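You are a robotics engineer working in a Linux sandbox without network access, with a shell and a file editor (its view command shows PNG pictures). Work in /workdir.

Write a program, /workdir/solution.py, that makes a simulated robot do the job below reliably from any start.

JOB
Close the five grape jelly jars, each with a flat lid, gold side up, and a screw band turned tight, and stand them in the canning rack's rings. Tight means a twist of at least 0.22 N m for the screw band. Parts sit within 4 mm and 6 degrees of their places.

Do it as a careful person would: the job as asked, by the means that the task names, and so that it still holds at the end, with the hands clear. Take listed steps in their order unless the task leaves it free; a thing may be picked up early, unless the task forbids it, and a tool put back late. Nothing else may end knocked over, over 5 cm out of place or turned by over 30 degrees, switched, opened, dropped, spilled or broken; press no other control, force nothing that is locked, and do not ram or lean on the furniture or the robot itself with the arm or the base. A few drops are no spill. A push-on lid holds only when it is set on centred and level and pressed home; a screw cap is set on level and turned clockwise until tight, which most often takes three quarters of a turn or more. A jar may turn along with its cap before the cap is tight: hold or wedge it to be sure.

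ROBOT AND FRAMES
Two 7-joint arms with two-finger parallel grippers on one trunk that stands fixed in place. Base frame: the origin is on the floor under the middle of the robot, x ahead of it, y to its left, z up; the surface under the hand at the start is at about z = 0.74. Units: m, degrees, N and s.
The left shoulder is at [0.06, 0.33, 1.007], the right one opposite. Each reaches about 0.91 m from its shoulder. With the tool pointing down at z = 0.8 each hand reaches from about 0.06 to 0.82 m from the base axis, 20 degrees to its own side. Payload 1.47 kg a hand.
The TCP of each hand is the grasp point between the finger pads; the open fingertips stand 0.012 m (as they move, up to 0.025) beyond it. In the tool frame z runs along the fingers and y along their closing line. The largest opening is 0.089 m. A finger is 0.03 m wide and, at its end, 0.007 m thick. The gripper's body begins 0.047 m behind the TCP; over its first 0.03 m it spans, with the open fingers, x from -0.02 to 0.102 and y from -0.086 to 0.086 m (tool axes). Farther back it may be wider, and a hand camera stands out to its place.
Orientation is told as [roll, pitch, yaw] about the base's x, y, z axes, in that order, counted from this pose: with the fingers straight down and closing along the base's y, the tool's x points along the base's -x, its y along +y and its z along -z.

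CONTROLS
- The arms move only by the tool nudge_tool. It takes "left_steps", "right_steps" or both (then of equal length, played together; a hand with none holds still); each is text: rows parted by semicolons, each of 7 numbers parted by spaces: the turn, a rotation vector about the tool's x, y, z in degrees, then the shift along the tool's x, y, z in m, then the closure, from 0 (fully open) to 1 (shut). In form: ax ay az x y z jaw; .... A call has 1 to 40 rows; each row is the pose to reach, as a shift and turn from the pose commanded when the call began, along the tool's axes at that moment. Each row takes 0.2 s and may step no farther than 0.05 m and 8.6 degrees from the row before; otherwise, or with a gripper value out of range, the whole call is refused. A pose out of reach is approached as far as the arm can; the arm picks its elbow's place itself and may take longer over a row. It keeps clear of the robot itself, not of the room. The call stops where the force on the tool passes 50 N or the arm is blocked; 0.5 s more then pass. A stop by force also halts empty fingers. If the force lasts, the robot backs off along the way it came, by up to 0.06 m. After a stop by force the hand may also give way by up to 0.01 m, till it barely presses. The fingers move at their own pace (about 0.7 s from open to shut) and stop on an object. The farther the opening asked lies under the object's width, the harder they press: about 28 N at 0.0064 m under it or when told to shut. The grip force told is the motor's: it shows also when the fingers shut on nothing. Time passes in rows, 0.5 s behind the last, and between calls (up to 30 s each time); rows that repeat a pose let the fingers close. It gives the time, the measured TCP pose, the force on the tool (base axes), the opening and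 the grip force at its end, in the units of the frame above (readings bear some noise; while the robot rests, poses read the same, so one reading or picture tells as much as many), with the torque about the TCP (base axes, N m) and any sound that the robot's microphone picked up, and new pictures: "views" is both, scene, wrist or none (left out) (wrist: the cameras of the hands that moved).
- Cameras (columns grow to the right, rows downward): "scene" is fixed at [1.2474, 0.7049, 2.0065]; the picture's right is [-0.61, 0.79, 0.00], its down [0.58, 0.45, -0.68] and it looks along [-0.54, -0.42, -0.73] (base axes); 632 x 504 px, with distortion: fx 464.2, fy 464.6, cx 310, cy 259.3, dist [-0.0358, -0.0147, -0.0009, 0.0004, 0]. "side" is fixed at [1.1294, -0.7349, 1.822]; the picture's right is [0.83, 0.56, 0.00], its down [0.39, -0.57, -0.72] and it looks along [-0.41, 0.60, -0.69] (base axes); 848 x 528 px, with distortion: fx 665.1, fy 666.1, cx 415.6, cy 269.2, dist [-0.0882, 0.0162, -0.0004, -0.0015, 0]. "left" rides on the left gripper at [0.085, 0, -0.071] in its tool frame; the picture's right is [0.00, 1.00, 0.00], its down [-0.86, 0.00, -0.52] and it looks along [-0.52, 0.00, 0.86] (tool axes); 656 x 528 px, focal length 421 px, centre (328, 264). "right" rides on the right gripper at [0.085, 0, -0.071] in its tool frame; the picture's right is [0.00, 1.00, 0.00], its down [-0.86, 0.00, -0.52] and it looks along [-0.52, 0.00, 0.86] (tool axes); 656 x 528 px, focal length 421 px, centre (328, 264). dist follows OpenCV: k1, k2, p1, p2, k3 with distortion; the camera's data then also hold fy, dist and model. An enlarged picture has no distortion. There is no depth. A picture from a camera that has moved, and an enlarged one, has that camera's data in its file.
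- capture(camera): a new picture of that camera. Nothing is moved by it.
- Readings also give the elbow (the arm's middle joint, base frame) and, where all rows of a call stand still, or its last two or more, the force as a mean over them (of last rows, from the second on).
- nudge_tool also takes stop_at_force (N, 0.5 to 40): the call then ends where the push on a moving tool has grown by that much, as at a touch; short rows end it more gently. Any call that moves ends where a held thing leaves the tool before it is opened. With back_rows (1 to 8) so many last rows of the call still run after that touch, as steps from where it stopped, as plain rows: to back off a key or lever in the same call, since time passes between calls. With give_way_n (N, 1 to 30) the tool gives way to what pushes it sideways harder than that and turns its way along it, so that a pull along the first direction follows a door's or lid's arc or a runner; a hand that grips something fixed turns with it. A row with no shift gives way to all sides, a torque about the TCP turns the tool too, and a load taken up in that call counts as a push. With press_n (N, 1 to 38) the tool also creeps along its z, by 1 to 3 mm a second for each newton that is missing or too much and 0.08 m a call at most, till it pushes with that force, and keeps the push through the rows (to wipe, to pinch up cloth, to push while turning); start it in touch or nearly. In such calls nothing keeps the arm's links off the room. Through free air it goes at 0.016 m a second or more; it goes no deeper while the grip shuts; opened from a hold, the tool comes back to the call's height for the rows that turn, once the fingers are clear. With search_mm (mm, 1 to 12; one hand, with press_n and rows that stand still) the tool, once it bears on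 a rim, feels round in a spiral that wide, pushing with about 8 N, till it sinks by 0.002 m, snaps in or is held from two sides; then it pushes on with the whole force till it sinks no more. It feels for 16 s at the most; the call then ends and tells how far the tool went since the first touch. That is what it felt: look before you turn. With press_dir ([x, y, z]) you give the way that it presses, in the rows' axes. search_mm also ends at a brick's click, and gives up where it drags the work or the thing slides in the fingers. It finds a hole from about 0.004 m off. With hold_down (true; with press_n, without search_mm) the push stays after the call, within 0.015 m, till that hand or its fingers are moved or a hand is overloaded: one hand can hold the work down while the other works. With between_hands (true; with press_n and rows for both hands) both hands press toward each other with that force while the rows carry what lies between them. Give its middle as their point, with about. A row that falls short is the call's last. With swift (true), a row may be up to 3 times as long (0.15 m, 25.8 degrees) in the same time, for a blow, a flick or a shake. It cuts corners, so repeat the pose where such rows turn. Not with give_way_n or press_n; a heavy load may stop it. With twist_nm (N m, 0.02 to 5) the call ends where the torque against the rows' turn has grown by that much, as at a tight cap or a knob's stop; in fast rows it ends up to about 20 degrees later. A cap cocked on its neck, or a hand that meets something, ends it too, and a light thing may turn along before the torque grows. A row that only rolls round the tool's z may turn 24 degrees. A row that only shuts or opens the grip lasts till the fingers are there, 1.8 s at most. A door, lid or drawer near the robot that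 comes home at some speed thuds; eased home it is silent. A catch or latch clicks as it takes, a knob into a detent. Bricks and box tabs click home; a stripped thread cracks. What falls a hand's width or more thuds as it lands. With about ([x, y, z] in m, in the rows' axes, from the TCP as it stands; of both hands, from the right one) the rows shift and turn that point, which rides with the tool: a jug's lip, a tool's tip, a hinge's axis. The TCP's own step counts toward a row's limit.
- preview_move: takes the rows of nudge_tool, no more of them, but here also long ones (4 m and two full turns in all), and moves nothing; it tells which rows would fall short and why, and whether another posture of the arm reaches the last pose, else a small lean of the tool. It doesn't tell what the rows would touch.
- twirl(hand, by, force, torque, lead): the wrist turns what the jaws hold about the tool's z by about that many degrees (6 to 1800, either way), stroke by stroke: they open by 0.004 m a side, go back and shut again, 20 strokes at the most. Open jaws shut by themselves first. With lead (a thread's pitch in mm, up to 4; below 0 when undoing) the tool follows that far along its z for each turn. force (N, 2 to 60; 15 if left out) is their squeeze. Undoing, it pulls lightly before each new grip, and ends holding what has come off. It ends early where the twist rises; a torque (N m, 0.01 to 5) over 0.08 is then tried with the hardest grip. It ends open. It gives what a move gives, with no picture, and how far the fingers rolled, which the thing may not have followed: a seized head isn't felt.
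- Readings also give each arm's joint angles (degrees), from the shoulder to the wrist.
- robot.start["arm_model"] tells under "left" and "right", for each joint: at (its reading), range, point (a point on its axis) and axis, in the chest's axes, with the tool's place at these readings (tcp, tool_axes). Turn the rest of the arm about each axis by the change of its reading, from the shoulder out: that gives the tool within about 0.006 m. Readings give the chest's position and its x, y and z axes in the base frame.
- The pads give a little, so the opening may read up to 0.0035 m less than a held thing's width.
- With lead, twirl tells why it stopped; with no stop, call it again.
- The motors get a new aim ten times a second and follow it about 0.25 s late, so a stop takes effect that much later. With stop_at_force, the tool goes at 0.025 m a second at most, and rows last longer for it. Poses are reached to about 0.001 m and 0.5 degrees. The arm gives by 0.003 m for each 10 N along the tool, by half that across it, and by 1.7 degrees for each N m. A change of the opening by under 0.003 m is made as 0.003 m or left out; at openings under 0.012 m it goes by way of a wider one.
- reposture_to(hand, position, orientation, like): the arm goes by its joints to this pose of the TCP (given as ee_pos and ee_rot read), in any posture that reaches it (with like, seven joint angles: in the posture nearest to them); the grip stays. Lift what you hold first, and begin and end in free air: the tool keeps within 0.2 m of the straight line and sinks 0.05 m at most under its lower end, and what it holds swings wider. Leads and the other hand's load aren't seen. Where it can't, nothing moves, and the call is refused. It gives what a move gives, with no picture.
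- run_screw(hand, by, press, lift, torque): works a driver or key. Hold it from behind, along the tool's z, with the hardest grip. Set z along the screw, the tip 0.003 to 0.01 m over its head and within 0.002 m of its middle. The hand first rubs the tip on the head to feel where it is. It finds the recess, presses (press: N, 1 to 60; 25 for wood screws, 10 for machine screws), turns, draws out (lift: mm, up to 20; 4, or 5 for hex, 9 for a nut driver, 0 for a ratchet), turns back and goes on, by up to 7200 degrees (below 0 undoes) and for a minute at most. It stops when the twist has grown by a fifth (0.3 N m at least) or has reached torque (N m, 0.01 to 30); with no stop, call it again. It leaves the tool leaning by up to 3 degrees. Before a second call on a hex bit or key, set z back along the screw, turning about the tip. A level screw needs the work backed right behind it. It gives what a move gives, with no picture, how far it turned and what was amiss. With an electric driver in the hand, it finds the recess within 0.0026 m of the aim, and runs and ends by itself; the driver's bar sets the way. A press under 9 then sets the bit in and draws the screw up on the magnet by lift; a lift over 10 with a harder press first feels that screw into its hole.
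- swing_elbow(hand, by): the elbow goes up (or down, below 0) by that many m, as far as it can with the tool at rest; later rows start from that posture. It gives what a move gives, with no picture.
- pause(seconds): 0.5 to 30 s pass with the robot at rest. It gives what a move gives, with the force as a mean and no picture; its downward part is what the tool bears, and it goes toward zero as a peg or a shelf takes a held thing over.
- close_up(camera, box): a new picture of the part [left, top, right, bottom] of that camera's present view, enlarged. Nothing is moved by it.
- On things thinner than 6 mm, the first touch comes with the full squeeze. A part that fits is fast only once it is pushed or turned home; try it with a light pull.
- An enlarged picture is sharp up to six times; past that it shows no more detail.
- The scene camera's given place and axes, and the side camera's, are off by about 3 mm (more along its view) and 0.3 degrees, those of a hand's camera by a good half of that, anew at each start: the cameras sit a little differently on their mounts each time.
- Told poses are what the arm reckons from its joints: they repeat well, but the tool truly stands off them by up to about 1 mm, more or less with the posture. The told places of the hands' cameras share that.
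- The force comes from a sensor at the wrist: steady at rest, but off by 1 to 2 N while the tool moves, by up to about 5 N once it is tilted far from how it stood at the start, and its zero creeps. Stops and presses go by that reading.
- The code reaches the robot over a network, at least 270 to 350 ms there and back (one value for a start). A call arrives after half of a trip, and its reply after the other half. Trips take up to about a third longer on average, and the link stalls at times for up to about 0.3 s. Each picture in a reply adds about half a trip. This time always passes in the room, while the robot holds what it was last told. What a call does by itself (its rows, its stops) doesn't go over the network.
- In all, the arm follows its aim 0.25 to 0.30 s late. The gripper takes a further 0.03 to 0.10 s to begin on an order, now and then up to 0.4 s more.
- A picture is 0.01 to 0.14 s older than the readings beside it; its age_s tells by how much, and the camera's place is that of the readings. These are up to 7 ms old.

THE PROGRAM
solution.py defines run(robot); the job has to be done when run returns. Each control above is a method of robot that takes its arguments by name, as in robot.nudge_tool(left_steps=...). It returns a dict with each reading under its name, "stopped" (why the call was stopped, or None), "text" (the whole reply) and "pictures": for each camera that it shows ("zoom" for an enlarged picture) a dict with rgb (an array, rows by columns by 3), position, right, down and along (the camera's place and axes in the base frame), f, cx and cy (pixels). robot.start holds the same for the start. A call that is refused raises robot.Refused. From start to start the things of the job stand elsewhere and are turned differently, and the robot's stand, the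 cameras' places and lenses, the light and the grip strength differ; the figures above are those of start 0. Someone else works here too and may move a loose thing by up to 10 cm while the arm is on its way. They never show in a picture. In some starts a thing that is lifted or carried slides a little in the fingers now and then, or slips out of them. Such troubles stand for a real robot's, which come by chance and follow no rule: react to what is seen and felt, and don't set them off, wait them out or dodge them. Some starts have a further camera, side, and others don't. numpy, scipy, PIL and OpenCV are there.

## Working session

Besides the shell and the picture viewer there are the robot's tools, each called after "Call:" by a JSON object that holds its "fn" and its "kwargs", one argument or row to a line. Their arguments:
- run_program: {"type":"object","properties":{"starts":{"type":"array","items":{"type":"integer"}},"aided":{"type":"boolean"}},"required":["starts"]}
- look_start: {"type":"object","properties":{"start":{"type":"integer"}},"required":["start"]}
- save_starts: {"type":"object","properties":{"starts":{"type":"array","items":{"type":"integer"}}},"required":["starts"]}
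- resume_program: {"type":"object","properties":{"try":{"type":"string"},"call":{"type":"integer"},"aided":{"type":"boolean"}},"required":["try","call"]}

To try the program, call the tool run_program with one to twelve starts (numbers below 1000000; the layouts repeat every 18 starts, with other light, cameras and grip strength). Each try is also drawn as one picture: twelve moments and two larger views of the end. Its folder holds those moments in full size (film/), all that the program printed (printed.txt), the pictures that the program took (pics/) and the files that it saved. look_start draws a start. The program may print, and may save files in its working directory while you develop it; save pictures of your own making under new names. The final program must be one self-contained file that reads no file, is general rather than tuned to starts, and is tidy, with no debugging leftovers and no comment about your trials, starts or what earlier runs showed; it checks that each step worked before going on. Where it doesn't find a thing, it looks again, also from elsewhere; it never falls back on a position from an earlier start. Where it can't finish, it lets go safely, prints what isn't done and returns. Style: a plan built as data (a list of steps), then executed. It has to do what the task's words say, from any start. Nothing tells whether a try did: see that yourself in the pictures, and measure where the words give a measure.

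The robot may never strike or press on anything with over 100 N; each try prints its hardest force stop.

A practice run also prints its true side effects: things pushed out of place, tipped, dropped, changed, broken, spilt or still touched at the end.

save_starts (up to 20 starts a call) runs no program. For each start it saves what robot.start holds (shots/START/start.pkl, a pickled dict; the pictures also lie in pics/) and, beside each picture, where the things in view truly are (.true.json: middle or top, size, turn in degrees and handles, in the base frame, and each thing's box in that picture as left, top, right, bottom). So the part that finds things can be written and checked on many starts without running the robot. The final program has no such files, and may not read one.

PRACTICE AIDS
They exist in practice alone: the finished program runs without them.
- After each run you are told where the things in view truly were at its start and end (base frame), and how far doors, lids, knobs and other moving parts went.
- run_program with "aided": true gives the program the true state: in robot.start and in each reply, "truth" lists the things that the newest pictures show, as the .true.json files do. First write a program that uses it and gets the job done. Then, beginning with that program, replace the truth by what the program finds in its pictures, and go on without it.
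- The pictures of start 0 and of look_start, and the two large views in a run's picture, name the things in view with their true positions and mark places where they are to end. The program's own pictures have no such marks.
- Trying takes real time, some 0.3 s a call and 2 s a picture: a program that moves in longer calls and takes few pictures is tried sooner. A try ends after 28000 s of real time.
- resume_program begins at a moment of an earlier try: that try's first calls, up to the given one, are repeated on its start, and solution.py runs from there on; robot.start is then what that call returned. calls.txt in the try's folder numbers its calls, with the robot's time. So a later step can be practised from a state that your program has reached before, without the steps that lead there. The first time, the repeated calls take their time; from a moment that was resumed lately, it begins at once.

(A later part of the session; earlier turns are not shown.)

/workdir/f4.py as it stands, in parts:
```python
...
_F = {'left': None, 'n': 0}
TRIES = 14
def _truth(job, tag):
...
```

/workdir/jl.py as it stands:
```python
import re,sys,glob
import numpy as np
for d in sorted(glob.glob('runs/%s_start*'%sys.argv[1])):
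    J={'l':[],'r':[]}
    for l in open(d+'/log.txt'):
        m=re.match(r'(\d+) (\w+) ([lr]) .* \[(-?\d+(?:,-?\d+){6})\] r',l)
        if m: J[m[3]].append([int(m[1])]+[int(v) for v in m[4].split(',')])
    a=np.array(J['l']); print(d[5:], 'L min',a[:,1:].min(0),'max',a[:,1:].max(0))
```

```bash
cd /workdir && sed -i 's/^TRIES = 14/TRIES = 9/' f4.py && ./build.sh dev && cat f4.py >> solution.py && echo "SEED, LAST, RANGES = 0, 2, [(-0.07, -0.045), (-0.05, -0.015), (0.012, 0.08), (0.1, 0.165)]" >> solution.py && python3 -c "import ast;ast.parse(open('solution.py').read())" && cat dev.py && cat build.sh && cat tr.sh c.sh
```

```text
1625 final.py


# ======== development logging (not part of the final program) ========
import time as _time, pickle as _pickle, traceback as _tb
np.set_printoptions(legacy='1.25', suppress=True, linewidth=220)
_S = {'truth': {}, 'n': 0, 'log': open('log.txt', 'w'), 'last': None, 'clock': 0}
def _log(*a): print(*a, file=_S['log'], flush=True)
class _Proxy:
    def __init__(s, r): s._r = r; s.start = r.start; s.Refused = r.Refused; s._note(r.start)
    def _note(s, rep):
        if rep.get('truth'):
            _S['last'] = rep['truth']
    def __getattr__(s, name):
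        f = getattr(s._r, name)
        def call(**kw):
            _S['n'] += 1
            t0 = _time.time()
            try: rep = f(**kw); _S['tc'] = _S.get('tc', 0) + _time.time() - t0
            except s._r.Refused as e:
                _log(_S['n'], name, 'REFUSED', e); raise
            s._note(rep)
            h = kw.get('hand') or ('left' if 'left_steps' in kw else 'right' if 'right_steps' in kw else None)
            if h and h + '_ee_pos' in rep:
                ex = {k: v for k, v in rep.items() if 'joints allow' not in k and not k.startswith(('left_', 'right_', 'chest')) and k not in ('text', 'pictures', 'truth', 'clock') and v is not None}
                opt = {k: v for k, v in kw.items() if k in ('stop_at_force', 'twist_nm', 'press_n')}
                _S['clock'] = rep['clock']
                _log(_S['n'], name[:5], h[0], len(kw.get(h + '_steps', '').split(';')), opt or '', 't', rep['clock'], *[str(rep.get(h + '_' + k)).replace(' ', '') for k in ('ee_pos', 'ee_rot', 'wrist_force')], 'tz', rep[h + '_torque'][2], 'w', rep[h + '_width'], rep[h + '_grip_force'], str([round(a) for a in rep[h + '_joint angles']]).replace(' ', ''), 'r%.0f' % (_time.time() - t0), {k[-12:]: str(v)[:110] for k, v in ex.items()} or '')
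            return rep
        return call
_fit_part, _fit_rack, _solve_mount, _run, _make_plan = fit_part, fit_rack, solve_mount, run, make_plan
def _near(name, p):
    T = [t for t in (_S['last'] or []) if name in t['name']]
    return min(T, key=lambda t: np.linalg.norm(np.array(t['centre']) - p)) if T else None
def fit_part(view, shape, guess, lean=17.0):
    f = _fit_part(view, shape, guess, lean)
    name = 'jar' if shape is JAR else 'lid' if shape in (LID, LIDDED_JAR) else 'band'
    h = {'jar': .048, 'lid': .002, 'band': .0085}[name]; c = f.top - h * f.axis; t = _near(name, c)
    _log('   fit' if lean else '   lvl', _S['n'], name, f.top.round(4), 'tilt', angle_between(f.axis, UP).round(1), 'score', round(float(f.score), 2), 'moved', ((f.top - guess.top) * 1e3).round(1), *(('ERR', ((c - t['centre']) * 1e3).round(1), t['tilt']) if t else ()))
    im = view.rgb.astype(np.uint8).copy(); T = swing(UP, f.axis); P, _ = shape.outline((view.origin - f.top) @ T)
    for p in view.project(f.top + P @ T.T): cv2.circle(im, tuple(int(v) for v in np.rint(np.clip(p, -999, 1999) * 16)), 20, (255, 0, 0), -1, cv2.LINE_AA, 4)
    cv2.putText(im, '%d %s %.2f' % (_S['n'], name, f.score), (5, 50), 0, 1, (0, 255, 255), 2)
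    cv2.imwrite('fit_%04d.jpg' % _S['n'], im[..., ::-1])
    return f
def fit_rack(view, guess, balls, evidence=None):
    r = _fit_rack(view, guess, balls, evidence)
    if evidence is None:
        t = _near('rack', r.centre)
        _log('   rack', _S['n'], r.centre.round(4), round(float(r.heading), 1), 'score', round(float(r.score), 2), 'moved', ((r.centre - guess.centre) * 1e3).round(1), *(('ERR', ((r.centre - at_height(t['centre'], .74)) * 1e3).round(1), round(float((r.heading - t['yaw'] + 90) % 360 - 180), 1)) if t else ()))
        im = view.rgb.astype(np.uint8).copy(); P = r.wires()[0]
        for p in view.project(P[in_sight(view, P, balls)]): cv2.circle(im, tuple(int(v) for v in np.rint(p * 16)), 14, (255, 0, 0), -1, cv2.LINE_AA, 4)
        cv2.putText(im, '%d rack %.2f' % (_S['n'], r.score), (5, 30), 0, 1, (0, 0, 255), 2)
        cv2.imwrite('fit_%04d.jpg' % _S['n'], im[..., ::-1])
    return r
def solve_mount(s):
    m, e = _solve_mount(s); _log('   mount', (m[:3] * 1e3).round(1), np.degrees(m[3:]).round(2), 'misfit', round(e * 1e3, 2)); return m, e
_Trouble_init = Trouble.__init__
def _tinit(s, *a): _log('!!!! TROUBLE', _S['n'], *a); _Trouble_init(s, *a)
Trouble.__init__ = _tinit
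_survey = Bench.survey
def _sv(s, hand, *k):
    _survey(s, hand, *k); _log('   survey', _S['n'], *[(x.name, [tuple((p.top[:2] * 1e3).round().astype(int)) for p in s.loose[x]]) for x in k])
Bench.survey = _sv
_rec = Job.recover
def _rc(s):
    _log('== RECOVER call', _S['n'], 'stage', s.stage); _rec(s); _log('   recovered stage', s.stage, s.jar)
Job.recover = _rc
def make_plan(job):
    def wrap(st):
        def act():
            _log('==', st.title, 'call', _S['n'], 'real', round(_time.time() - _S['t0']), 'in calls', round(_S.get('tc', 0))); return st.action()
        return st._replace(action=act)
    return [wrap(s) for s in _make_plan(job)]
def run(robot):
    _S['t0'] = _time.time(); r = _Proxy(robot)
    try: _run(r)
    except Exception: _log(_tb.format_exc()); print(_tb.format_exc()[-600:])
    rep = r.capture(camera='scene')
    for t in rep.get('truth') or []: _log('END', t['name'], t['centre'], t['yaw'], t['tilt'])
    print('calls', _S['n'], 'clock', _S['clock'], 'real', round(_time.time() - _S['t0']))
#!/bin/bash
cd /workdir; cat src/*.py > final.py; cp final.py solution.py
[ "$1" = dev ] && cat dev.py >> solution.py
python3 -m py_compile solution.py && wc -l final.py
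#!/bin/bash
# tr.sh rundir before after width : context of each trouble
grep -B${2:-8} -A${3:-3} TROUBLE runs/$1/log.txt | sed -e 's/ \[[-0-9,]*\] r[0-9]*//' -e "s/{'stop_at_force': /{F/" | cut -c1-${4:-220}
#!/bin/bash
sed -e 's/ r[0-9]* / /' -e "s/{'stop_at_force': /{F/" -e 's/ tz [-0-9.]*//' -e "s/'stopped': 'stopped in//" -e 's/ t [0-9.]* / /' | if [ "$2" = j ]; then cat; else sed -e 's/ \[[-0-9]*\(,[-0-9]*\)\{6\}\]//'; fi | cut -c1-${1:-170}
```

Call:
{"fn": "run_program", "kwargs": {
  "starts": [0,1,2,3,9,10,13,14],
  "aided": true
}}

```text
start 0: the program ran to its end; ended at 1430 s after 573 calls; force stops 0; side effects: none; picture: runs/031_start0/film.png
truly, at the start (base frame, m): canning rack middle [0.669, 0.177, 0.771], turned -92.0 degrees; grape jelly jar middle [0.499, 0.5, 0.796], turned 160.0 degrees; flat lid middle [0.67, -0.005, 0.758], turned -90.0 degrees; grape jelly jar middle [0.59, 0.371, 0.796], turned 11.0 degrees; flat lid middle [0.67, -0.095, 0.758], turned -90.0 degrees; grape jelly jar middle [0.61, 0.47, 0.796], turned -90.0 degrees; flat lid middle [0.67, -0.185, 0.758], turned -90.0 degrees; grape jelly jar middle [0.729, 0.579, 0.796], turned -150.0 degrees; flat lid middle [0.751, -0.05, 0.758], turned -90.0 degrees; grape jelly jar middle [0.688, 0.39, 0.796], turned -98.0 degrees; flat lid middle [0.751, -0.14, 0.758], turned -90.0 degrees; screw band middle [0.508, -0.005, 0.757], turned -90.0 degrees; screw band middle [0.508, -0.095, 0.757], turned -90.0 degrees; screw band middle [0.508, -0.185, 0.757], turned -90.0 degrees; screw band middle [0.588, -0.05, 0.757], turned -90.0 degrees; screw band middle [0.588, -0.18, 0.757], turned 177.0 degrees
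truly, at the end (base frame, m): canning rack middle [0.669, 0.177, 0.771], turned -92.0 degrees; grape jelly jar middle [0.499, 0.5, 0.796], turned 160.0 degrees; flat lid middle [0.694, 0.248, 0.841], turned -167.0 degrees; grape jelly jar middle [0.693, 0.248, 0.793], turned -148.0 degrees; flat lid middle [0.745, 0.175, 0.841], turned -92.0 degrees; grape jelly jar middle [0.61, 0.47, 0.796], turned -90.0 degrees; flat lid middle [0.67, -0.185, 0.758], turned -90.0 degrees; grape jelly jar middle [0.729, 0.579, 0.796], turned -150.0 degrees; flat lid middle [0.751, -0.05, 0.758], turned -90.0 degrees; grape jelly jar middle [0.745, 0.175, 0.793], turned 164.0 degrees; flat lid middle [0.751, -0.14, 0.758], turned -90.0 degrees; screw band middle [0.693, 0.248, 0.836], turned -55.0 degrees; screw band middle [0.508, -0.095, 0.757], turned -90.0 degrees; screw band middle [0.508, -0.185, 0.757], turned -90.0 degrees; screw band middle [0.745, 0.175, 0.836], turned -96.0 degrees; screw band middle [0.588, -0.18, 0.757], turned 177.0 degrees
Setback at "stand jar 1 in the rack": something slipped in the left hand
Setback at "stand jar 1 in the rack": something slipped in the left hand
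Setback at "stand jar 1 in the rack": something slipped in the left hand
Setback at "stand jar 1 in the rack": something slipped in the left hand
Setback at "stand jar 2 in the rack": something slipped in the left hand
Setback at "stand jar 2 in the rack": something slipped in the left hand
Setback at "stand jar 2 in the rack": something slipped in the left hand
Setback at "stand jar 2 in the rack": something slipped in the left hand
All five jars are closed tight and stand in the rack.
calls 573 clock 1429.1 real 3033

start 1: the program ran to its end; ended at 1400 s after 568 calls; force stops 0; side effects: none; picture: runs/031_start1/film.png
truly, at the start (base frame, m): canning rack middle [0.648, 0.135, 0.771], turned -10.0 degrees; grape jelly jar middle [0.451, 0.438, 0.796], turned 6.0 degrees; flat lid middle [0.62, -0.055, 0.758], turned -90.0 degrees; grape jelly jar middle [0.482, 0.34, 0.796], turned -81.0 degrees; flat lid middle [0.62, -0.145, 0.758], turned -90.0 degrees; grape jelly jar middle [0.56, 0.42, 0.796], turned -90.0 degrees; flat lid middle [0.62, -0.235, 0.758], turned -90.0 degrees; grape jelly jar middle [0.63, 0.518, 0.796], turned -27.0 degrees; flat lid middle [0.701, -0.1, 0.758], turned -90.0 degrees; grape jelly jar middle [0.622, 0.325, 0.796], turned 69.0 degrees; flat lid middle [0.701, -0.19, 0.758], turned -90.0 degrees; screw band middle [0.458, -0.055, 0.757], turned -90.0 degrees; screw band middle [0.458, -0.145, 0.757], turned -90.0 degrees; screw band middle [0.458, -0.235, 0.757], turned -90.0 degrees; screw band middle [0.538, -0.1, 0.757], turned -90.0 degrees; screw band middle [0.538, -0.19, 0.757], turned -90.0 degrees
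truly, at the end (base frame, m): canning rack middle [0.653, 0.136, 0.771], turned -9.0 degrees; grape jelly jar middle [0.451, 0.438, 0.796], turned 6.0 degrees; flat lid middle [0.727, 0.147, 0.841], turned -74.0 degrees; grape jelly jar middle [0.726, 0.147, 0.793], turned -123.0 degrees; flat lid middle [0.664, 0.21, 0.841], turned -33.0 degrees; grape jelly jar middle [0.56, 0.42, 0.796], turned -90.0 degrees; flat lid middle [0.62, -0.235, 0.758], turned -90.0 degrees; grape jelly jar middle [0.63, 0.518, 0.796], turned -27.0 degrees; flat lid middle [0.701, -0.1, 0.758], turned -90.0 degrees; grape jelly jar middle [0.665, 0.21, 0.793], turned 32.0 degrees; flat lid middle [0.701, -0.19, 0.758], turned -90.0 degrees; screw band middle [0.726, 0.147, 0.836], turned -126.0 degrees; screw band middle [0.458, -0.145, 0.757], turned -90.0 degrees; screw band middle [0.458, -0.235, 0.757], turned -90.0 degrees; screw band middle [0.665, 0.21, 0.836], turned -64.0 degrees; screw band middle [0.538, -0.19, 0.757], turned -90.0 degrees
Setback at "stand jar 1 in the rack": something slipped in the left hand
Setback at "stand jar 1 in the rack": something slipped in the left hand
Setback at "stand jar 1 in the rack": something slipped in the left hand
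Setback at "stand jar 1 in the rack": something slipped in the left hand
Setback at "stand jar 2 in the rack": something slipped in the left hand
Setback at "stand jar 2 in the rack": something slipped in the left hand
Setback at "stand jar 2 in the rack": something slipped in the left hand
Setback at "stand jar 2 in the rack": something slipped in the left hand
All five jars are closed tight and stand in the rack.
calls 568 clock 1398.9 real 3102

start 2: the program ran to its end; ended at 1369 s after 571 calls; force stops 0; side effects: none; picture: runs/031_start2/film.png
truly, at the start (base frame, m): canning rack middle [0.629, 0.041, 0.771], turned 84.0 degrees; grape jelly jar middle [0.497, 0.416, 0.796], turned 73.0 degrees; flat lid middle [0.62, -0.153, 0.758], turned -89.0 degrees; grape jelly jar middle [0.467, 0.249, 0.796], turned 88.0 degrees; flat lid middle [0.621, -0.243, 0.758], turned -89.0 degrees; grape jelly jar middle [0.56, 0.32, 0.796], turned -90.0 degrees; flat lid middle [0.622, -0.333, 0.758], turned -89.0 degrees; grape jelly jar middle [0.672, 0.425, 0.796], turned 160.0 degrees; flat lid middle [0.701, -0.198, 0.758], turned -89.0 degrees; grape jelly jar middle [0.638, 0.24, 0.796], turned -98.0 degrees; flat lid middle [0.702, -0.288, 0.758], turned -89.0 degrees; screw band middle [0.458, -0.155, 0.757], turned -89.0 degrees; screw band middle [0.459, -0.245, 0.757], turned -89.0 degrees; screw band middle [0.46, -0.335, 0.757], turned -89.0 degrees; screw band middle [0.538, -0.199, 0.757], turned -89.0 degrees; screw band middle [0.539, -0.289, 0.757], turned -89.0 degrees
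truly, at the end (base frame, m): canning rack middle [0.629, 0.041, 0.771], turned 84.0 degrees; grape jelly jar middle [0.497, 0.416, 0.796], turned 73.0 degrees; flat lid middle [0.684, -0.01, 0.841], turned -65.0 degrees; grape jelly jar middle [0.684, -0.01, 0.793], turned 61.0 degrees; flat lid middle [0.694, 0.077, 0.841], turned 54.0 degrees; grape jelly jar middle [0.56, 0.32, 0.796], turned -90.0 degrees; flat lid middle [0.622, -0.333, 0.758], turned -89.0 degrees; grape jelly jar middle [0.672, 0.425, 0.796], turned 160.0 degrees; flat lid middle [0.701, -0.198, 0.758], turned -89.0 degrees; grape jelly jar middle [0.694, 0.077, 0.793], turned -48.0 degrees; flat lid middle [0.702, -0.288, 0.758], turned -89.0 degrees; screw band middle [0.684, -0.01, 0.836], turned 37.0 degrees; screw band middle [0.459, -0.245, 0.757], turned -89.0 degrees; screw band middle [0.46, -0.335, 0.757], turned -89.0 degrees; screw band middle [0.694, 0.077, 0.836], turned -5.0 degrees; screw band middle [0.539, -0.289, 0.757], turned -89.0 degrees
Setback at "stand jar 1 in the rack": something slipped in the left hand
Setback at "stand jar 1 in the rack": something slipped in the left hand
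Setback at "stand jar 1 in the rack": the jar did not come along
Setback at "stand jar 1 in the rack": something slipped in the left hand
Setback at "stand jar 2 in the rack": something slipped in the left hand
Setback at "stand jar 2 in the rack": something slipped in the left hand
Setback at "stand jar 2 in the rack": something slipped in the left hand
Setback at "stand jar 2 in the rack": something slipped in the left hand
All five jars are closed tight and stand in the rack.
calls 571 clock 1367.9 real 2950

start 3: the program ran to its end; ended at 1484 s after 607 calls; force stops 0; side effects: none; picture: runs/031_start3/film.png
truly, at the start (base frame, m): canning rack middle [0.661, 0.201, 0.771], turned 4.0 degrees; grape jelly jar middle [0.609, 0.573, 0.796], turned -51.0 degrees; flat lid middle [0.67, -0.005, 0.758], turned -90.0 degrees; grape jelly jar middle [0.532, 0.39, 0.796], turned -81.0 degrees; flat lid middle [0.67, -0.095, 0.758], turned -90.0 degrees; grape jelly jar middle [0.61, 0.47, 0.796], turned -90.0 degrees; flat lid middle [0.67, -0.185, 0.758], turned -90.0 degrees; grape jelly jar middle [0.73, 0.482, 0.796], turned -14.0 degrees; flat lid middle [0.751, -0.05, 0.758], turned -90.0 degrees; grape jelly jar middle [0.709, 0.384, 0.796], turned -115.0 degrees; flat lid middle [0.751, -0.14, 0.758], turned -90.0 degrees; screw band middle [0.508, -0.005, 0.757], turned -90.0 degrees; screw band middle [0.508, -0.095, 0.757], turned -90.0 degrees; screw band middle [0.508, -0.185, 0.757], turned -90.0 degrees; screw band middle [0.588, -0.05, 0.757], turned -90.0 degrees; screw band middle [0.588, -0.14, 0.757], turned -90.0 degrees
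truly, at the end (base frame, m): canning rack middle [0.662, 0.201, 0.771], turned 4.0 degrees; grape jelly jar middle [0.609, 0.573, 0.796], turned -51.0 degrees; flat lid middle [0.73, 0.229, 0.841], turned -1.0 degrees; grape jelly jar middle [0.731, 0.229, 0.793], turned -47.0 degrees; flat lid middle [0.658, 0.275, 0.841], turned -44.0 degrees; grape jelly jar middle [0.61, 0.47, 0.796], turned -90.0 degrees; flat lid middle [0.67, -0.185, 0.758], turned -90.0 degrees; grape jelly jar middle [0.73, 0.482, 0.796], turned -14.0 degrees; flat lid middle [0.751, -0.05, 0.758], turned -90.0 degrees; grape jelly jar middle [0.657, 0.275, 0.793], turned -174.0 degrees; flat lid middle [0.751, -0.14, 0.758], turned -90.0 degrees; screw band middle [0.731, 0.229, 0.836], turned 111.0 degrees; screw band middle [0.508, -0.095, 0.757], turned -90.0 degrees; screw band middle [0.508, -0.185, 0.757], turned -90.0 degrees; screw band middle [0.657, 0.275, 0.836], turned -48.0 degrees; screw band middle [0.588, -0.14, 0.757], turned -90.0 degrees
Setback at "stand jar 1 in the rack": something slipped in the left hand
Setback at "stand jar 1 in the rack": something slipped in the left hand
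Setback at "stand jar 1 in the rack": a part is not where it was seen
Setback at "stand jar 1 in the rack": something slipped in the left hand
Setback at "set a band on jar 2": a part is not where it was seen
Setback at "stand jar 2 in the rack": something slipped in the left hand
Setback at "stand jar 2 in the rack": something slipped in the left hand
Setback at "stand jar 2 in the rack": something slipped in the left hand
Setback at "stand jar 2 in the rack": something slipped in the left hand
All five jars are closed tight and stand in the rack.
calls 607 clock 1483.2 real 3196

start 9: the program ran to its end; ended at 1361 s after 568 calls; force stops 0; side effects: none; picture: runs/031_start9/film.png
truly, at the start (base frame, m): canning rack middle [0.716, 0.23, 0.771], turned -89.0 degrees; grape jelly jar middle [0.578, 0.616, 0.796], turned -105.0 degrees; flat lid middle [0.72, 0.045, 0.758], turned -90.0 degrees; grape jelly jar middle [0.562, 0.441, 0.796], turned 165.0 degrees; flat lid middle [0.72, -0.045, 0.758], turned -90.0 degrees; grape jelly jar middle [0.654, 0.535, 0.796], turned -91.0 degrees; flat lid middle [0.72, -0.135, 0.758], turned -90.0 degrees; grape jelly jar middle [0.872, 0.603, 0.788], turned 57.0 degrees; flat lid middle [0.801, 0.0, 0.758], turned -90.0 degrees; grape jelly jar middle [0.746, 0.513, 0.796], turned -2.0 degrees; flat lid middle [0.801, -0.09, 0.758], turned -90.0 degrees; screw band middle [0.547, 0.091, 0.755], turned 9.0 degrees; screw band middle [0.558, -0.045, 0.757], turned -90.0 degrees; screw band middle [0.558, -0.135, 0.757], turned -90.0 degrees; screw band middle [0.638, 0.0, 0.757], turned -90.0 degrees; screw band middle [0.638, -0.09, 0.757], turned -90.0 degrees
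truly, at the end (base frame, m): canning rack middle [0.716, 0.23, 0.771], turned -88.0 degrees; grape jelly jar middle [0.578, 0.616, 0.796], turned -105.0 degrees; flat lid middle [0.737, 0.301, 0.841], turned -119.0 degrees; grape jelly jar middle [0.737, 0.301, 0.793], turned 104.0 degrees; flat lid middle [0.792, 0.231, 0.841], turned -103.0 degrees; grape jelly jar middle [0.792, 0.231, 0.793], turned 134.0 degrees; flat lid middle [0.72, -0.135, 0.758], turned -90.0 degrees; grape jelly jar middle [0.872, 0.603, 0.788], turned 57.0 degrees; flat lid middle [0.801, 0.0, 0.758], turned -90.0 degrees; grape jelly jar middle [0.746, 0.513, 0.796], turned -2.0 degrees; flat lid middle [0.801, -0.09, 0.758], turned -90.0 degrees; screw band middle [0.737, 0.301, 0.836], turned -53.0 degrees; screw band middle [0.558, -0.045, 0.757], turned -90.0 degrees; screw band middle [0.558, -0.135, 0.757], turned -90.0 degrees; screw band middle [0.792, 0.231, 0.836], turned -148.0 degrees; screw band middle [0.638, -0.09, 0.757], turned -90.0 degrees
Setback at "stand jar 1 in the rack": something slipped in the left hand
Setback at "stand jar 1 in the rack": something slipped in the left hand
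Setback at "stand jar 1 in the rack": something slipped in the left hand
Setback at "stand jar 1 in the rack": something slipped in the left hand
Setback at "stand jar 2 in the rack": something slipped in the left hand
Setback at "stand jar 2 in the rack": something slipped in the left hand
Setback at "stand jar 2 in the rack": something slipped in the left hand
Setback at "stand jar 2 in the rack": something slipped in the left hand
All five jars are closed tight and stand in the rack.
calls 568 clock 1360.1 real 3027

start 10: the program ran to its end; ended at 1380 s after 564 calls; force stops 0; side effects: none; picture: runs/031_start10/film.png
truly, at the start (base frame, m): canning rack middle [0.688, 0.134, 0.771], turned 85.0 degrees; grape jelly jar middle [0.502, 0.411, 0.796], turned 158.0 degrees; flat lid middle [0.67, -0.055, 0.758], turned -90.0 degrees; grape jelly jar middle [0.605, 0.382, 0.796], turned 68.0 degrees; flat lid middle [0.67, -0.145, 0.758], turned -90.0 degrees; grape jelly jar middle [0.638, 0.477, 0.796], turned -101.0 degrees; flat lid middle [0.67, -0.235, 0.758], turned -90.0 degrees; grape jelly jar middle [0.742, 0.49, 0.796], turned -61.0 degrees; flat lid middle [0.751, -0.1, 0.758], turned -90.0 degrees; grape jelly jar middle [0.7, 0.384, 0.796], turned -109.0 degrees; flat lid middle [0.751, -0.19, 0.758], turned -90.0 degrees; screw band middle [0.508, -0.055, 0.757], turned -90.0 degrees; screw band middle [0.508, -0.145, 0.757], turned -90.0 degrees; screw band middle [0.508, -0.235, 0.757], turned -90.0 degrees; screw band middle [0.588, -0.1, 0.757], turned -90.0 degrees; screw band middle [0.588, -0.19, 0.757], turned -90.0 degrees
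truly, at the end (base frame, m): canning rack middle [0.688, 0.134, 0.771], turned 85.0 degrees; grape jelly jar middle [0.745, 0.084, 0.793], turned 1.0 degrees; flat lid middle [0.753, 0.173, 0.841], turned -106.0 degrees; grape jelly jar middle [0.754, 0.173, 0.793], turned -27.0 degrees; flat lid middle [0.745, 0.084, 0.841], turned -116.0 degrees; grape jelly jar middle [0.638, 0.477, 0.796], turned -101.0 degrees; flat lid middle [0.67, -0.235, 0.758], turned -90.0 degrees; grape jelly jar middle [0.742, 0.49, 0.796], turned -61.0 degrees; flat lid middle [0.751, -0.1, 0.758], turned -90.0 degrees; grape jelly jar middle [0.7, 0.384, 0.796], turned -109.0 degrees; flat lid middle [0.751, -0.19, 0.758], turned -90.0 degrees; screw band middle [0.754, 0.173, 0.836], turned -6.0 degrees; screw band middle [0.508, -0.145, 0.757], turned -90.0 degrees; screw band middle [0.508, -0.235, 0.757], turned -90.0 degrees; screw band middle [0.745, 0.084, 0.836], turned -175.0 degrees; screw band middle [0.588, -0.19, 0.757], turned -90.0 degrees
Setback at "stand jar 1 in the rack": something slipped in the left hand
Setback at "stand jar 1 in the rack": something slipped in the left hand
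Setback at "stand jar 1 in the rack": something slipped in the left hand
Setback at "stand jar 1 in the rack": something slipped in the left hand
Setback at "stand jar 2 in the rack": something slipped in the left hand
Setback at "stand jar 2 in the rack": something slipped in the left hand
Setback at "stand jar 2 in the rack": something slipped in the left hand
Setback at "stand jar 2 in the rack": something slipped in the left hand
All five jars are closed tight and stand in the rack.
calls 564 clock 1379.8 real 3129

start 13: the program ran to its end; ended at 1436 s after 567 calls; force stops 0; side effects: none; picture: runs/031_start13/film.png
truly, at the start (base frame, m): canning rack middle [0.733, 0.235, 0.771], turned -9.0 degrees; grape jelly jar middle [0.54, 0.62, 0.796], turned -114.0 degrees; flat lid middle [0.67, 0.045, 0.758], turned -90.0 degrees; grape jelly jar middle [0.524, 0.439, 0.796], turned 58.0 degrees; flat lid middle [0.67, -0.045, 0.758], turned -90.0 degrees; grape jelly jar middle [0.603, 0.528, 0.796], turned -100.0 degrees; flat lid middle [0.67, -0.135, 0.758], turned -90.0 degrees; grape jelly jar middle [0.727, 0.588, 0.796], turned 167.0 degrees; flat lid middle [0.751, 0.0, 0.758], turned -90.0 degrees; grape jelly jar middle [0.689, 0.462, 0.796], turned 135.0 degrees; flat lid middle [0.751, -0.09, 0.758], turned -90.0 degrees; screw band middle [0.53, 0.11, 0.753], turned 93.0 degrees; screw band middle [0.508, -0.045, 0.757], turned -90.0 degrees; screw band middle [0.517, -0.183, 0.755], turned -113.0 degrees; screw band middle [0.588, 0.0, 0.757], turned -90.0 degrees; screw band middle [0.588, -0.09, 0.757], turned -90.0 degrees
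truly, at the end (base frame, m): canning rack middle [0.733, 0.235, 0.771], turned -8.0 degrees; grape jelly jar middle [0.54, 0.62, 0.796], turned -114.0 degrees; flat lid middle [0.808, 0.247, 0.841], turned -6.0 degrees; grape jelly jar middle [0.808, 0.247, 0.793], turned 79.0 degrees; flat lid middle [0.745, 0.309, 0.841], turned -126.0 degrees; grape jelly jar middle [0.603, 0.528, 0.796], turned -100.0 degrees; flat lid middle [0.67, -0.135, 0.758], turned -90.0 degrees; grape jelly jar middle [0.727, 0.588, 0.796], turned 167.0 degrees; flat lid middle [0.751, 0.0, 0.758], turned -90.0 degrees; grape jelly jar middle [0.745, 0.309, 0.793], turned -24.0 degrees; flat lid middle [0.751, -0.09, 0.758], turned -90.0 degrees; screw band middle [0.808, 0.247, 0.836], turned 164.0 degrees; screw band middle [0.508, -0.045, 0.757], turned -90.0 degrees; screw band middle [0.517, -0.183, 0.755], turned -113.0 degrees; screw band middle [0.746, 0.309, 0.836], turned -177.0 degrees; screw band middle [0.588, -0.09, 0.757], turned -90.0 degrees
Setback at "stand jar 1 in the rack": something slipped in the left hand
Setback at "stand jar 1 in the rack": something slipped in the left hand
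Setback at "stand jar 1 in the rack": something slipped in the left hand
Setback at "stand jar 1 in the rack": something slipped in the left hand
Setback at "stand jar 2 in the rack": something slipped in the left hand
Setback at "stand jar 2 in the rack": something slipped in the left hand
Setback at "stand jar 2 in the rack": something slipped in the left hand
Setback at "stand jar 2 in the rack": something slipped in the left hand
All five jars are closed tight and stand in the rack.
calls 567 clock 1435.6 real 3158

start 14: the program ran to its end; ended at 1339 s after 571 calls; force stops 0; side effects: none; picture: runs/031_start14/film.png
truly, at the start (base frame, m): canning rack middle [0.603, 0.148, 0.771], turned -96.0 degrees; grape jelly jar middle [0.508, 0.51, 0.796], turned 160.0 degrees; flat lid middle [0.67, -0.055, 0.758], turned -90.0 degrees; grape jelly jar middle [0.527, 0.363, 0.796], turned -86.0 degrees; flat lid middle [0.67, -0.145, 0.758], turned -90.0 degrees; grape jelly jar middle [0.611, 0.437, 0.796], turned -95.0 degrees; flat lid middle [0.67, -0.235, 0.758], turned -90.0 degrees; grape jelly jar middle [0.696, 0.51, 0.796], turned -75.0 degrees; flat lid middle [0.751, -0.1, 0.758], turned -90.0 degrees; grape jelly jar middle [0.616, 0.333, 0.796], turned 179.0 degrees; flat lid middle [0.751, -0.19, 0.758], turned -90.0 degrees; screw band middle [0.508, -0.055, 0.757], turned -90.0 degrees; screw band middle [0.508, -0.145, 0.757], turned -90.0 degrees; screw band middle [0.508, -0.235, 0.757], turned -90.0 degrees; screw band middle [0.588, -0.1, 0.757], turned -90.0 degrees; screw band middle [0.588, -0.19, 0.757], turned -90.0 degrees
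truly, at the end (base frame, m): canning rack middle [0.603, 0.148, 0.771], turned -96.0 degrees; grape jelly jar middle [0.508, 0.51, 0.796], turned 160.0 degrees; flat lid middle [0.633, 0.218, 0.841], turned 16.0 degrees; grape jelly jar middle [0.678, 0.141, 0.793], turned -26.0 degrees; flat lid middle [0.677, 0.141, 0.841], turned -6.0 degrees; grape jelly jar middle [0.611, 0.437, 0.796], turned -95.0 degrees; flat lid middle [0.67, -0.235, 0.758], turned -90.0 degrees; grape jelly jar middle [0.696, 0.51, 0.796], turned -75.0 degrees; flat lid middle [0.751, -0.1, 0.758], turned -90.0 degrees; grape jelly jar middle [0.633, 0.218, 0.793], turned -132.0 degrees; flat lid middle [0.751, -0.19, 0.758], turned -90.0 degrees; screw band middle [0.633, 0.218, 0.836], turned -82.0 degrees; screw band middle [0.508, -0.145, 0.757], turned -90.0 degrees; screw band middle [0.508, -0.235, 0.757], turned -90.0 degrees; screw band middle [0.678, 0.141, 0.836], turned -1.0 degrees; screw band middle [0.588, -0.19, 0.757], turned -90.0 degrees
Setback at "stand jar 1 in the rack": something slipped in the left hand
Setback at "stand jar 1 in the rack": something slipped in the left hand
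Setback at "stand jar 1 in the rack": something slipped in the left hand
Setback at "stand jar 1 in the rack": something slipped in the left hand
Setback at "stand jar 2 in the rack": something slipped in the left hand
Setback at "stand jar 2 in the rack": something slipped in the left hand
Setback at "stand jar 2 in the rack": something slipped in the left hand
Setback at "stand jar 2 in the rack": something slipped in the left hand
All five jars are closed tight and stand in the rack.
calls 571 clock 1338.8 real 3004
```

```bash
cd /workdir && cp -r src src_v5; for s in 0 1 2 3 9 10 13 14; do echo "== $s"; grep TRUTH runs/031_start$s/log.txt | cut -c22-170; done; python3 jl.py 031
```

```text
== 0
at [0.556 0.13 ] rings 51 108 skew 3 tilt 0 held [([0.56, 0.126, 0.819], 4)]
at [0.566 0.132] rings 40 101 skew 5 tilt 0 held [([0.565, 0.132, 0.82], 0)]
at [0.607 0.15 ] rings 14 74 skew 0 tilt 0 held [([0.607, 0.149, 0.82], 1)]
at [0.621 0.228] rings 13 75 skew 4 tilt 0 held [([0.623, 0.226, 0.819], 4)]
at [0.559 0.13 ] rings 48 106 skew 3 tilt 10 held [([0.56, 0.129, 0.82], 1)]
at [0.589 0.134] rings 18 92 skew 4 tilt 10 held [([0.586, 0.132, 0.82], 0)]
at [0.657 0.118] rings 35 53 skew 1 tilt 10 held [([0.656, 0.115, 0.82], 0)]
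at [0.725 0.153] rings 29 59 skew 6 tilt 10 held [([0.726, 0.153, 0.82], 1)]
== 1
at [0.528 0.082] rings 65 102 skew 4 tilt 0 lost [([0.505, 0.091, 0.788], 0)]
at [0.579 0.079] rings 19 91 skew 1 tilt 0 held [([0.579, 0.081, 0.82], 2)]
at [0.612 0.081] rings 14 74 skew 3 tilt 0 held [([0.611, 0.082, 0.82], 0)]
at [0.715 0.127] rings 22 66 skew 2 tilt 0 held [([0.712, 0.126, 0.82], 0)]
at [0.525 0.086] rings 73 103 skew 2 tilt 0 lost [([0.517, 0.073, 0.795], 24)]
at [0.563 0.081] rings 35 92 skew 2 tilt 0 held [([0.563, 0.082, 0.82], 0)]
at [0.591 0.13 ] rings 41 48 skew 3 tilt 0 held [([0.594, 0.131, 0.82], 0)]
at [0.604 0.18 ] rings 21 67 skew 2 tilt 1 held [([0.605, 0.18, 0.82], 1)]
== 2
at [0.496 0.07 ] rings 62 126 skew 0 tilt 10 held [([0.501, 0.069, 0.818], 8)]
at [0.519 0.068] rings 40 105 skew 2 tilt 10 held [([0.519, 0.068, 0.82], 0)]
at [ 0.616 -0.024] rings 18 70 skew 0 tilt 10 held [([0.618, -0.023, 0.82], 2)]
at [0.51  0.082] rings 56 109 skew 2 tilt 0 held [([0.512, 0.078, 0.819], 7)]
at [0.536 0.066] rings 25 92 skew 2 tilt 0 held [([0.537, 0.065, 0.82], 1)]
at [0.571 0.066] rings 24 65 skew 1 tilt 1 held [([0.57, 0.066, 0.82], 0)]
at [0.627 0.108] rings 14 74 skew 2 tilt 0 held [([0.628, 0.11, 0.82], 1)]
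== 3
at [0.551 0.128] rings 69 99 skew 2 tilt 0 lost [([0.55, 0.131, 0.791], 7)]
at [0.578 0.132] rings 42 88 skew 3 tilt 0 lost [([0.487, 0.075, 0.772], 89)]
at [0.717 0.182] rings 38 50 skew 5 tilt 0 held [([0.715, 0.182, 0.82], 0)]
at [0.553 0.128] rings 68 97 skew 3 tilt 0 lost [([0.513, 0.103, 0.772], 89)]
at [0.584 0.123] rings 40 97 skew 3 tilt 0 held [([0.584, 0.127, 0.82], 1)]
at [0.605 0.177] rings 42 46 skew 5 tilt 0 held [([0.605, 0.175, 0.82], 0)]
at [0.602 0.232] rings 19 69 skew 5 tilt 0 held [([0.601, 0.233, 0.82], 0)]
== 9
at [0.611 0.181] rings 47 101 skew 3 tilt 0 held [([0.613, 0.182, 0.82], 1)]
at [0.618 0.185] rings 40 94 skew 1 tilt 0 lost [([0.564, 0.187, 0.788], 0)]
at [0.656 0.236] rings 35 53 skew 3 tilt 0 held [([0.655, 0.236, 0.82], 0)]
at [0.714 0.291] rings 26 62 skew 2 tilt 1 held [([0.713, 0.292, 0.82], 0)]
at [0.608 0.169] rings 51 112 skew 1 tilt 20 held [([0.61, 0.169, 0.819], 5)]
at [0.64  0.179] rings 18 93 skew 4 tilt 20 held [([0.639, 0.179, 0.82], 1)]
at [0.725 0.162] rings 17 71 skew 12 tilt 20 held [([0.724, 0.163, 0.82], 1)]
at [0.782 0.216] rings 18 70 skew 3 tilt 20 held [([0.782, 0.217, 0.82], 0)]
== 10
at [0.57  0.134] rings 46 114 skew 3 tilt 10 held [([0.568, 0.132, 0.82], 2)]
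at [0.573 0.134] rings 43 111 skew 2 tilt 10 held [([0.572, 0.135, 0.82], 1)]
at [0.661 0.193] rings 19 70 skew 0 tilt 10 held [([0.659, 0.19, 0.82], 0)]
at [0.693 0.197] rings 22 67 skew 11 tilt 10 held [([0.694, 0.197, 0.82], 1)]
at [0.559 0.131] rings 56 121 skew 2 tilt 20 held [([0.563, 0.133, 0.818], 9)]
at [0.569 0.138] rings 45 117 skew 1 tilt 20 held [([0.571, 0.129, 0.82], 5)]
at [0.646 0.089] rings 29 59 skew 5 tilt 20 held [([0.645, 0.087, 0.82], 0)]
at [0.726 0.079] rings 21 67 skew 3 tilt 20 held [([0.726, 0.073, 0.82], 0)]
== 13
at [0.627 0.172] rings 55 105 skew 1 tilt 20 held [([0.63, 0.174, 0.819], 5)]
at [0.652 0.177] rings 29 93 skew 3 tilt 20 held [([0.651, 0.177, 0.82], 0)]
at [0.739 0.173] rings 29 59 skew 15 tilt 20 held [([0.736, 0.173, 0.82], 0)]
at [0.777 0.19 ] rings 23 65 skew 0 tilt 20 held [([0.777, 0.189, 0.82], 0)]
at [0.612 0.17 ] rings 69 113 skew 3 tilt 0 lost [([0.61, 0.172, 0.791], 6)]
at [0.664 0.18 ] rings 17 90 skew 3 tilt 0 held [([0.664, 0.179, 0.82], 0)]
at [0.672 0.235] rings 35 53 skew 5 tilt 0 held [([0.673, 0.234, 0.82], 0)]
at [0.676 0.274] rings 11 77 skew 1 tilt 1 held [([0.677, 0.275, 0.819], 3)]
== 14
at [0.504 0.075] rings 49 114 skew 2 tilt 0 held [([0.504, 0.078, 0.819], 5)]
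at [0.511 0.084] rings 37 108 skew 0 tilt 0 held [([0.509, 0.086, 0.82], 0)]
at [0.543 0.171] rings 28 60 skew 1 tilt 1 held [([0.544, 0.17, 0.82], 0)]
at [0.612 0.213] rings 21 68 skew 3 tilt 1 held [([0.611, 0.213, 0.82], 0)]
at [0.501 0.072] rings 53 117 skew 2 tilt 0 held [([0.504, 0.075, 0.819], 8)]
at [0.516 0.089] rings 31 103 skew 0 tilt 0 held [([0.515, 0.089, 0.82], 0)]
at [0.596 0.085] rings 24 65 skew 1 tilt 0 held [([0.595, 0.086, 0.82], 0)]
at [0.656 0.118] rings 31 57 skew 6 tilt 0 held [([0.653, 0.122, 0.82], 0)]
031_start0 L min [  -7  -33  -21   60  -20    8 -102] max [ 60  48  27 139  20  78  95]
031_start1 L min [  -7  -38  -29   50  -24    8 -101] max [ 64  56  29 141  19  84  98]
031_start10 L min [-12 -33 -37  50 -23  11 -99] max [ 68  58  27 144  33  72  93]
031_start13 L min [ -55  -38  -31   47  -38    9 -107] max [ 65  61  65 151  28  87  93]
031_start14 L min [-10 -38 -26  65 -23  11 -99] max [ 67  42  37 140  23  78 104]
031_start2 L min [ -17  -37  -28   47  -30   13 -120] max [ 74  53  41 140  23  86  99]
031_start3 L min [-135  -64  -34   40  -81    0 -102] max [ 60  69 147 154  22 141 130]
031_start9 L min [-47 -30 -32  44 -32  13 -98] max [ 65  61  63 138  26  89  88]
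```

```bash
cd /workdir && grep -B9 -A2 "TROUBLE.*\(did not come along\|not where it was seen\)" runs/031_start2/log.txt runs/031_start3/log.txt -h | ./c.sh 200
```

```text
== stand jar 1 in the rack call 217 real 1179 in calls 1140
218 repos l 1  [0.5689,0.0406,0.9902] [0.1,30.8,-179.8] [-0.4,-0.1,0.5] w 0.0889 0.1 
   rack 219 [0.6288 0.041  0.7392] 173.9 score 0.84 moved [ 0.1  0.2 -0.3] ERR [-0.2  0.  -0.8] -0.1
220 nudge l 21  [0.4611,0.0856,0.8985] [-0.3,9.5,68.3] [-0.3,0.4,0.2] w 0.0889 0.1 
   fit 221 band [0.4613 0.0848 0.8388] tilt 0.3 score 0.8 moved [ 0.1  0.1 -0.3] ERR [ 0.3 -0.2 -0.7] 0
222 nudge l 3  [0.4614,0.0854,0.873] [-0.2,10.0,68.8] [-0.4,0.6,0.1] w 0.0802 0.0 
223 nudge l 11 {F6} [0.4613,0.0847,0.826] [-0.1,10.0,68.3] [-0.5,0.7,0.1] w 0.0802 0.0 
224 nudge l 1  [0.4613,0.0845,0.8263] [0.3,10.0,68.4] [-1.2,0.9,2.5] w 0.065 27.5 
225 nudge l 12  [0.4613,0.0845,0.842] [0.1,10.0,68.4] [-2.1,1.2,2.0] w 0.0654 27.9 
!!!! TROUBLE 225 the jar did not come along
== RECOVER call 225 stage 5
226 nudge l 12  [0.4608,0.0842,0.8553] [0.1,10.0,68.4] [-0.3,0.6,-4.2] w 0.0654 27.3 
--
215 nudge l 5  [0.4907,0.1134,0.8918] [0.3,-50.3,143.4] [-0.1,0.5,-0.5] w 0.0777 0.1 
   recovered stage 5 Fit(top=array([0.484, 0.119, 0.836]), axis=array([0., 0., 1.]), score=0.0)
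== stand jar 1 in the rack call 215 real 1163 in calls 1109
216 nudge l 1  [0.4902,0.1134,0.8918] [-0.6,-50.3,144.0] [-0.2,0.5,-0.1] w 0.0888 0.0 
217 nudge l 6  [0.4816,0.1177,0.9701] [-0.5,-50.3,144.0] [-0.2,0.7,0.0] w 0.0888 0.0 
218 repos l 1  [0.5996,0.2017,0.99] [-0.1,30.9,180.0] [0.1,0.2,-0.1] w 0.0888 0.1 
   rack 219 [0.6603 0.2024 0.7397] 94.3 score 0.82 moved [0.1 0.2 0.7] ERR [-2.7  0.4 -0.3] 0.3
220 nudge l 23  [0.4841,0.1194,0.8998] [0.0,0.2,93.5] [-0.2,0.5,0.3] w 0.0888 0.0 
   fit 221 band [0.4722 0.1194 0.8533] tilt 17.6 score 0.23 moved [-11.8   0.4  13.3] ERR [ 10.8 -16.5  14.2] 0
!!!! TROUBLE 221 a part is not where it was seen
== RECOVER call 221 stage 5
222 nudge l 1  [0.4842,0.1194,0.9] [0.0,0.2,93.6] [-0.2,0.4,0.2] w 0.0888 0.0 
--
345 nudge 20  [0.484,0.1173,0.8688] [-0.3,0.0,-88.3] [0.1,0.2,-0.5] w 0.0816 0.1 r8 
346 nudge 5 {F6} [0.4841,0.1195,0.8518] [0.4,0.1,-88.3] [0.2,-0.2,-0.2] w 0.0816 0.1 r3 
347 nudge 1  [0.4842,0.1194,0.8517] [0.2,0.1,-88.3] [0.6,0.0,-0.4] w 0.0597 20.9 r6 
348 nudge 1  [0.4842,0.1195,0.8517] [0.2,0.1,-88.3] [0.2,-0.3,-0.2] w 0.0735 0.0 r4 
349 nudge 4  [0.4839,0.1195,0.9014] [0.3,0.1,-88.3] [0.3,0.0,-0.5] w 0.0735 0.0 r2 
   fit 350 lid [0.4838 0.1179 0.8381] tilt 1.0 score 0.71 moved [ 0.1 -0.4  0.1] ERR [-0.2 -1.1  0.1] 0
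== set a band on jar 2 call 350 real 1978 in calls 1907
351 nudge 10  [0.5862,-0.0514,0.8246] [0.2,-0.1,-132.1] [0.0,0.0,-0.2] w 0.0885 0.1 r5 
   fit 352 band [ 0.598  -0.0401  0.7482] tilt 14.3 score 0.22 moved [ 12.   10.9 -17.3] ERR [-10.9  -9.7 -17. ] 0
!!!! TROUBLE 352 a part is not where it was seen
== RECOVER call 352 stage 3
353 nudge l 1  [0.42,0.4302,1.0202] [-0.1,9.9,-180.0] [0.0,0.6,0.2] w 0.0888 0.1 
```

```bash
cd /workdir && ls runs/031_start3 | head -8; ls runs/031_start3/pics | head -12; sed -n 1,12p runs/031_start3/calls.txt | cut -c1-150; cat rp.py | head -40; nproc; ls runs | wc -l; df -h . | tail -1
```

```text
calls.txt
film
film.png
fit_0012.jpg
fit_0014.jpg
fit_0016.jpg
fit_0018.jpg
fit_0020.jpg
000_left.json
000_left.png
000_right.json
000_right.png
000_scene.json
000_scene.png
000_side.json
000_side.png
005_right.json
005_right.png
009_left.json
009_left.png
1 3.6 s reposture_to
2 7.4 s reposture_to
3 10.0 s reposture_to
4 10.3 s capture
5 13.5 s reposture_to
6 15.1 s reposture_to
7 15.5 s capture
8 18.4 s reposture_to
9 18.8 s capture
10 23.4 s reposture_to
11 27.4 s nudge_tool
12 27.8 s close_up
import json,glob,re,time,sys
exec(''.join(open(f'/workdir/src/{n}.py').read() for n in ('a_head','b_vision','c_find')))
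from PIL import Image
np.set_printoptions(suppress=True,linewidth=200)
class Run:
    def __init__(s,pre):
        s.d=d=glob.glob(f'/workdir/runs/{pre}*')[0]
        calls=[int(l.split()[0]) for l in open(d+'/calls.txt') if 'capture' in l or 'close_up' in l]
        pics=sorted([p for p in glob.glob(d+'/pics/*.png') if '/000_' not in p],key=lambda p:int(p.split('/')[-1].split('_')[0]))
        s.pic=dict(zip(calls,pics)); s.log=open(d+'/log.txt').read().split('\n')
        s.fits=[]; s.mount={'l':np.zeros(6),'r':np.zeros(6)}; s.hand={}; s.mounts={}; h='r'
        num=lambda t:np.array([float(x) for x in t.split()])
        for l in s.log:
            m=re.match(r'(\d+) \w+ ([lr]) ',l)
            if m:
                h=m[2]
                for k in range(1,4): s.hand[int(m[1])+k]=h; s.mounts[int(m[1])+k]=s.mount[h]
            m=re.match(r' +mount \[(.*?)\] \[(.*?)\]',l)
            if m: s.mount[h]=np.r_[num(m[1])/1e3,np.radians(num(m[2]))]
            m=re.match(r' +(fit|lvl) (\d+) (\w+) \[(.*?)\] tilt (\S+) score (\S+) moved \[(.*?)\](?: ERR \[(.*?)\] (\S+))?',l)
            if m: s.fits.append(dict(kind=m[1],n=int(m[2]),name=m[3],top=num(m[4]),tilt=float(m[5]),score=float(m[6]),guess=num(m[4])-num(m[7])/1e3,err=num(m[8]) if m[8] else None))
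    def view(s,n):
        p=s.pic[n]; j=json.load(open(p[:-4]+'.json')); j['rgb']=np.array(Image.open(p).convert('RGB'))
        return View(j,s.mounts[n])
def draw(view,shape,f,text=''):
    im=view.rgb.astype(np.uint8).copy(); T=swing(UP,f.axis); P,_=shape.outline((view.origin-f.top)@T)
    for p in view.project(f.top+P@T.T): cv2.circle(im,tuple(int(v) for v in np.rint(np.clip(p,-999,1999)*16)),20,(255,0,0),-1,cv2.LINE_AA,4)
    cv2.putText(im,text,(5,60),0,1,(0,255,255),2); return im
2
118
/dev/vda        252G  8.8G   73G  11% /
```

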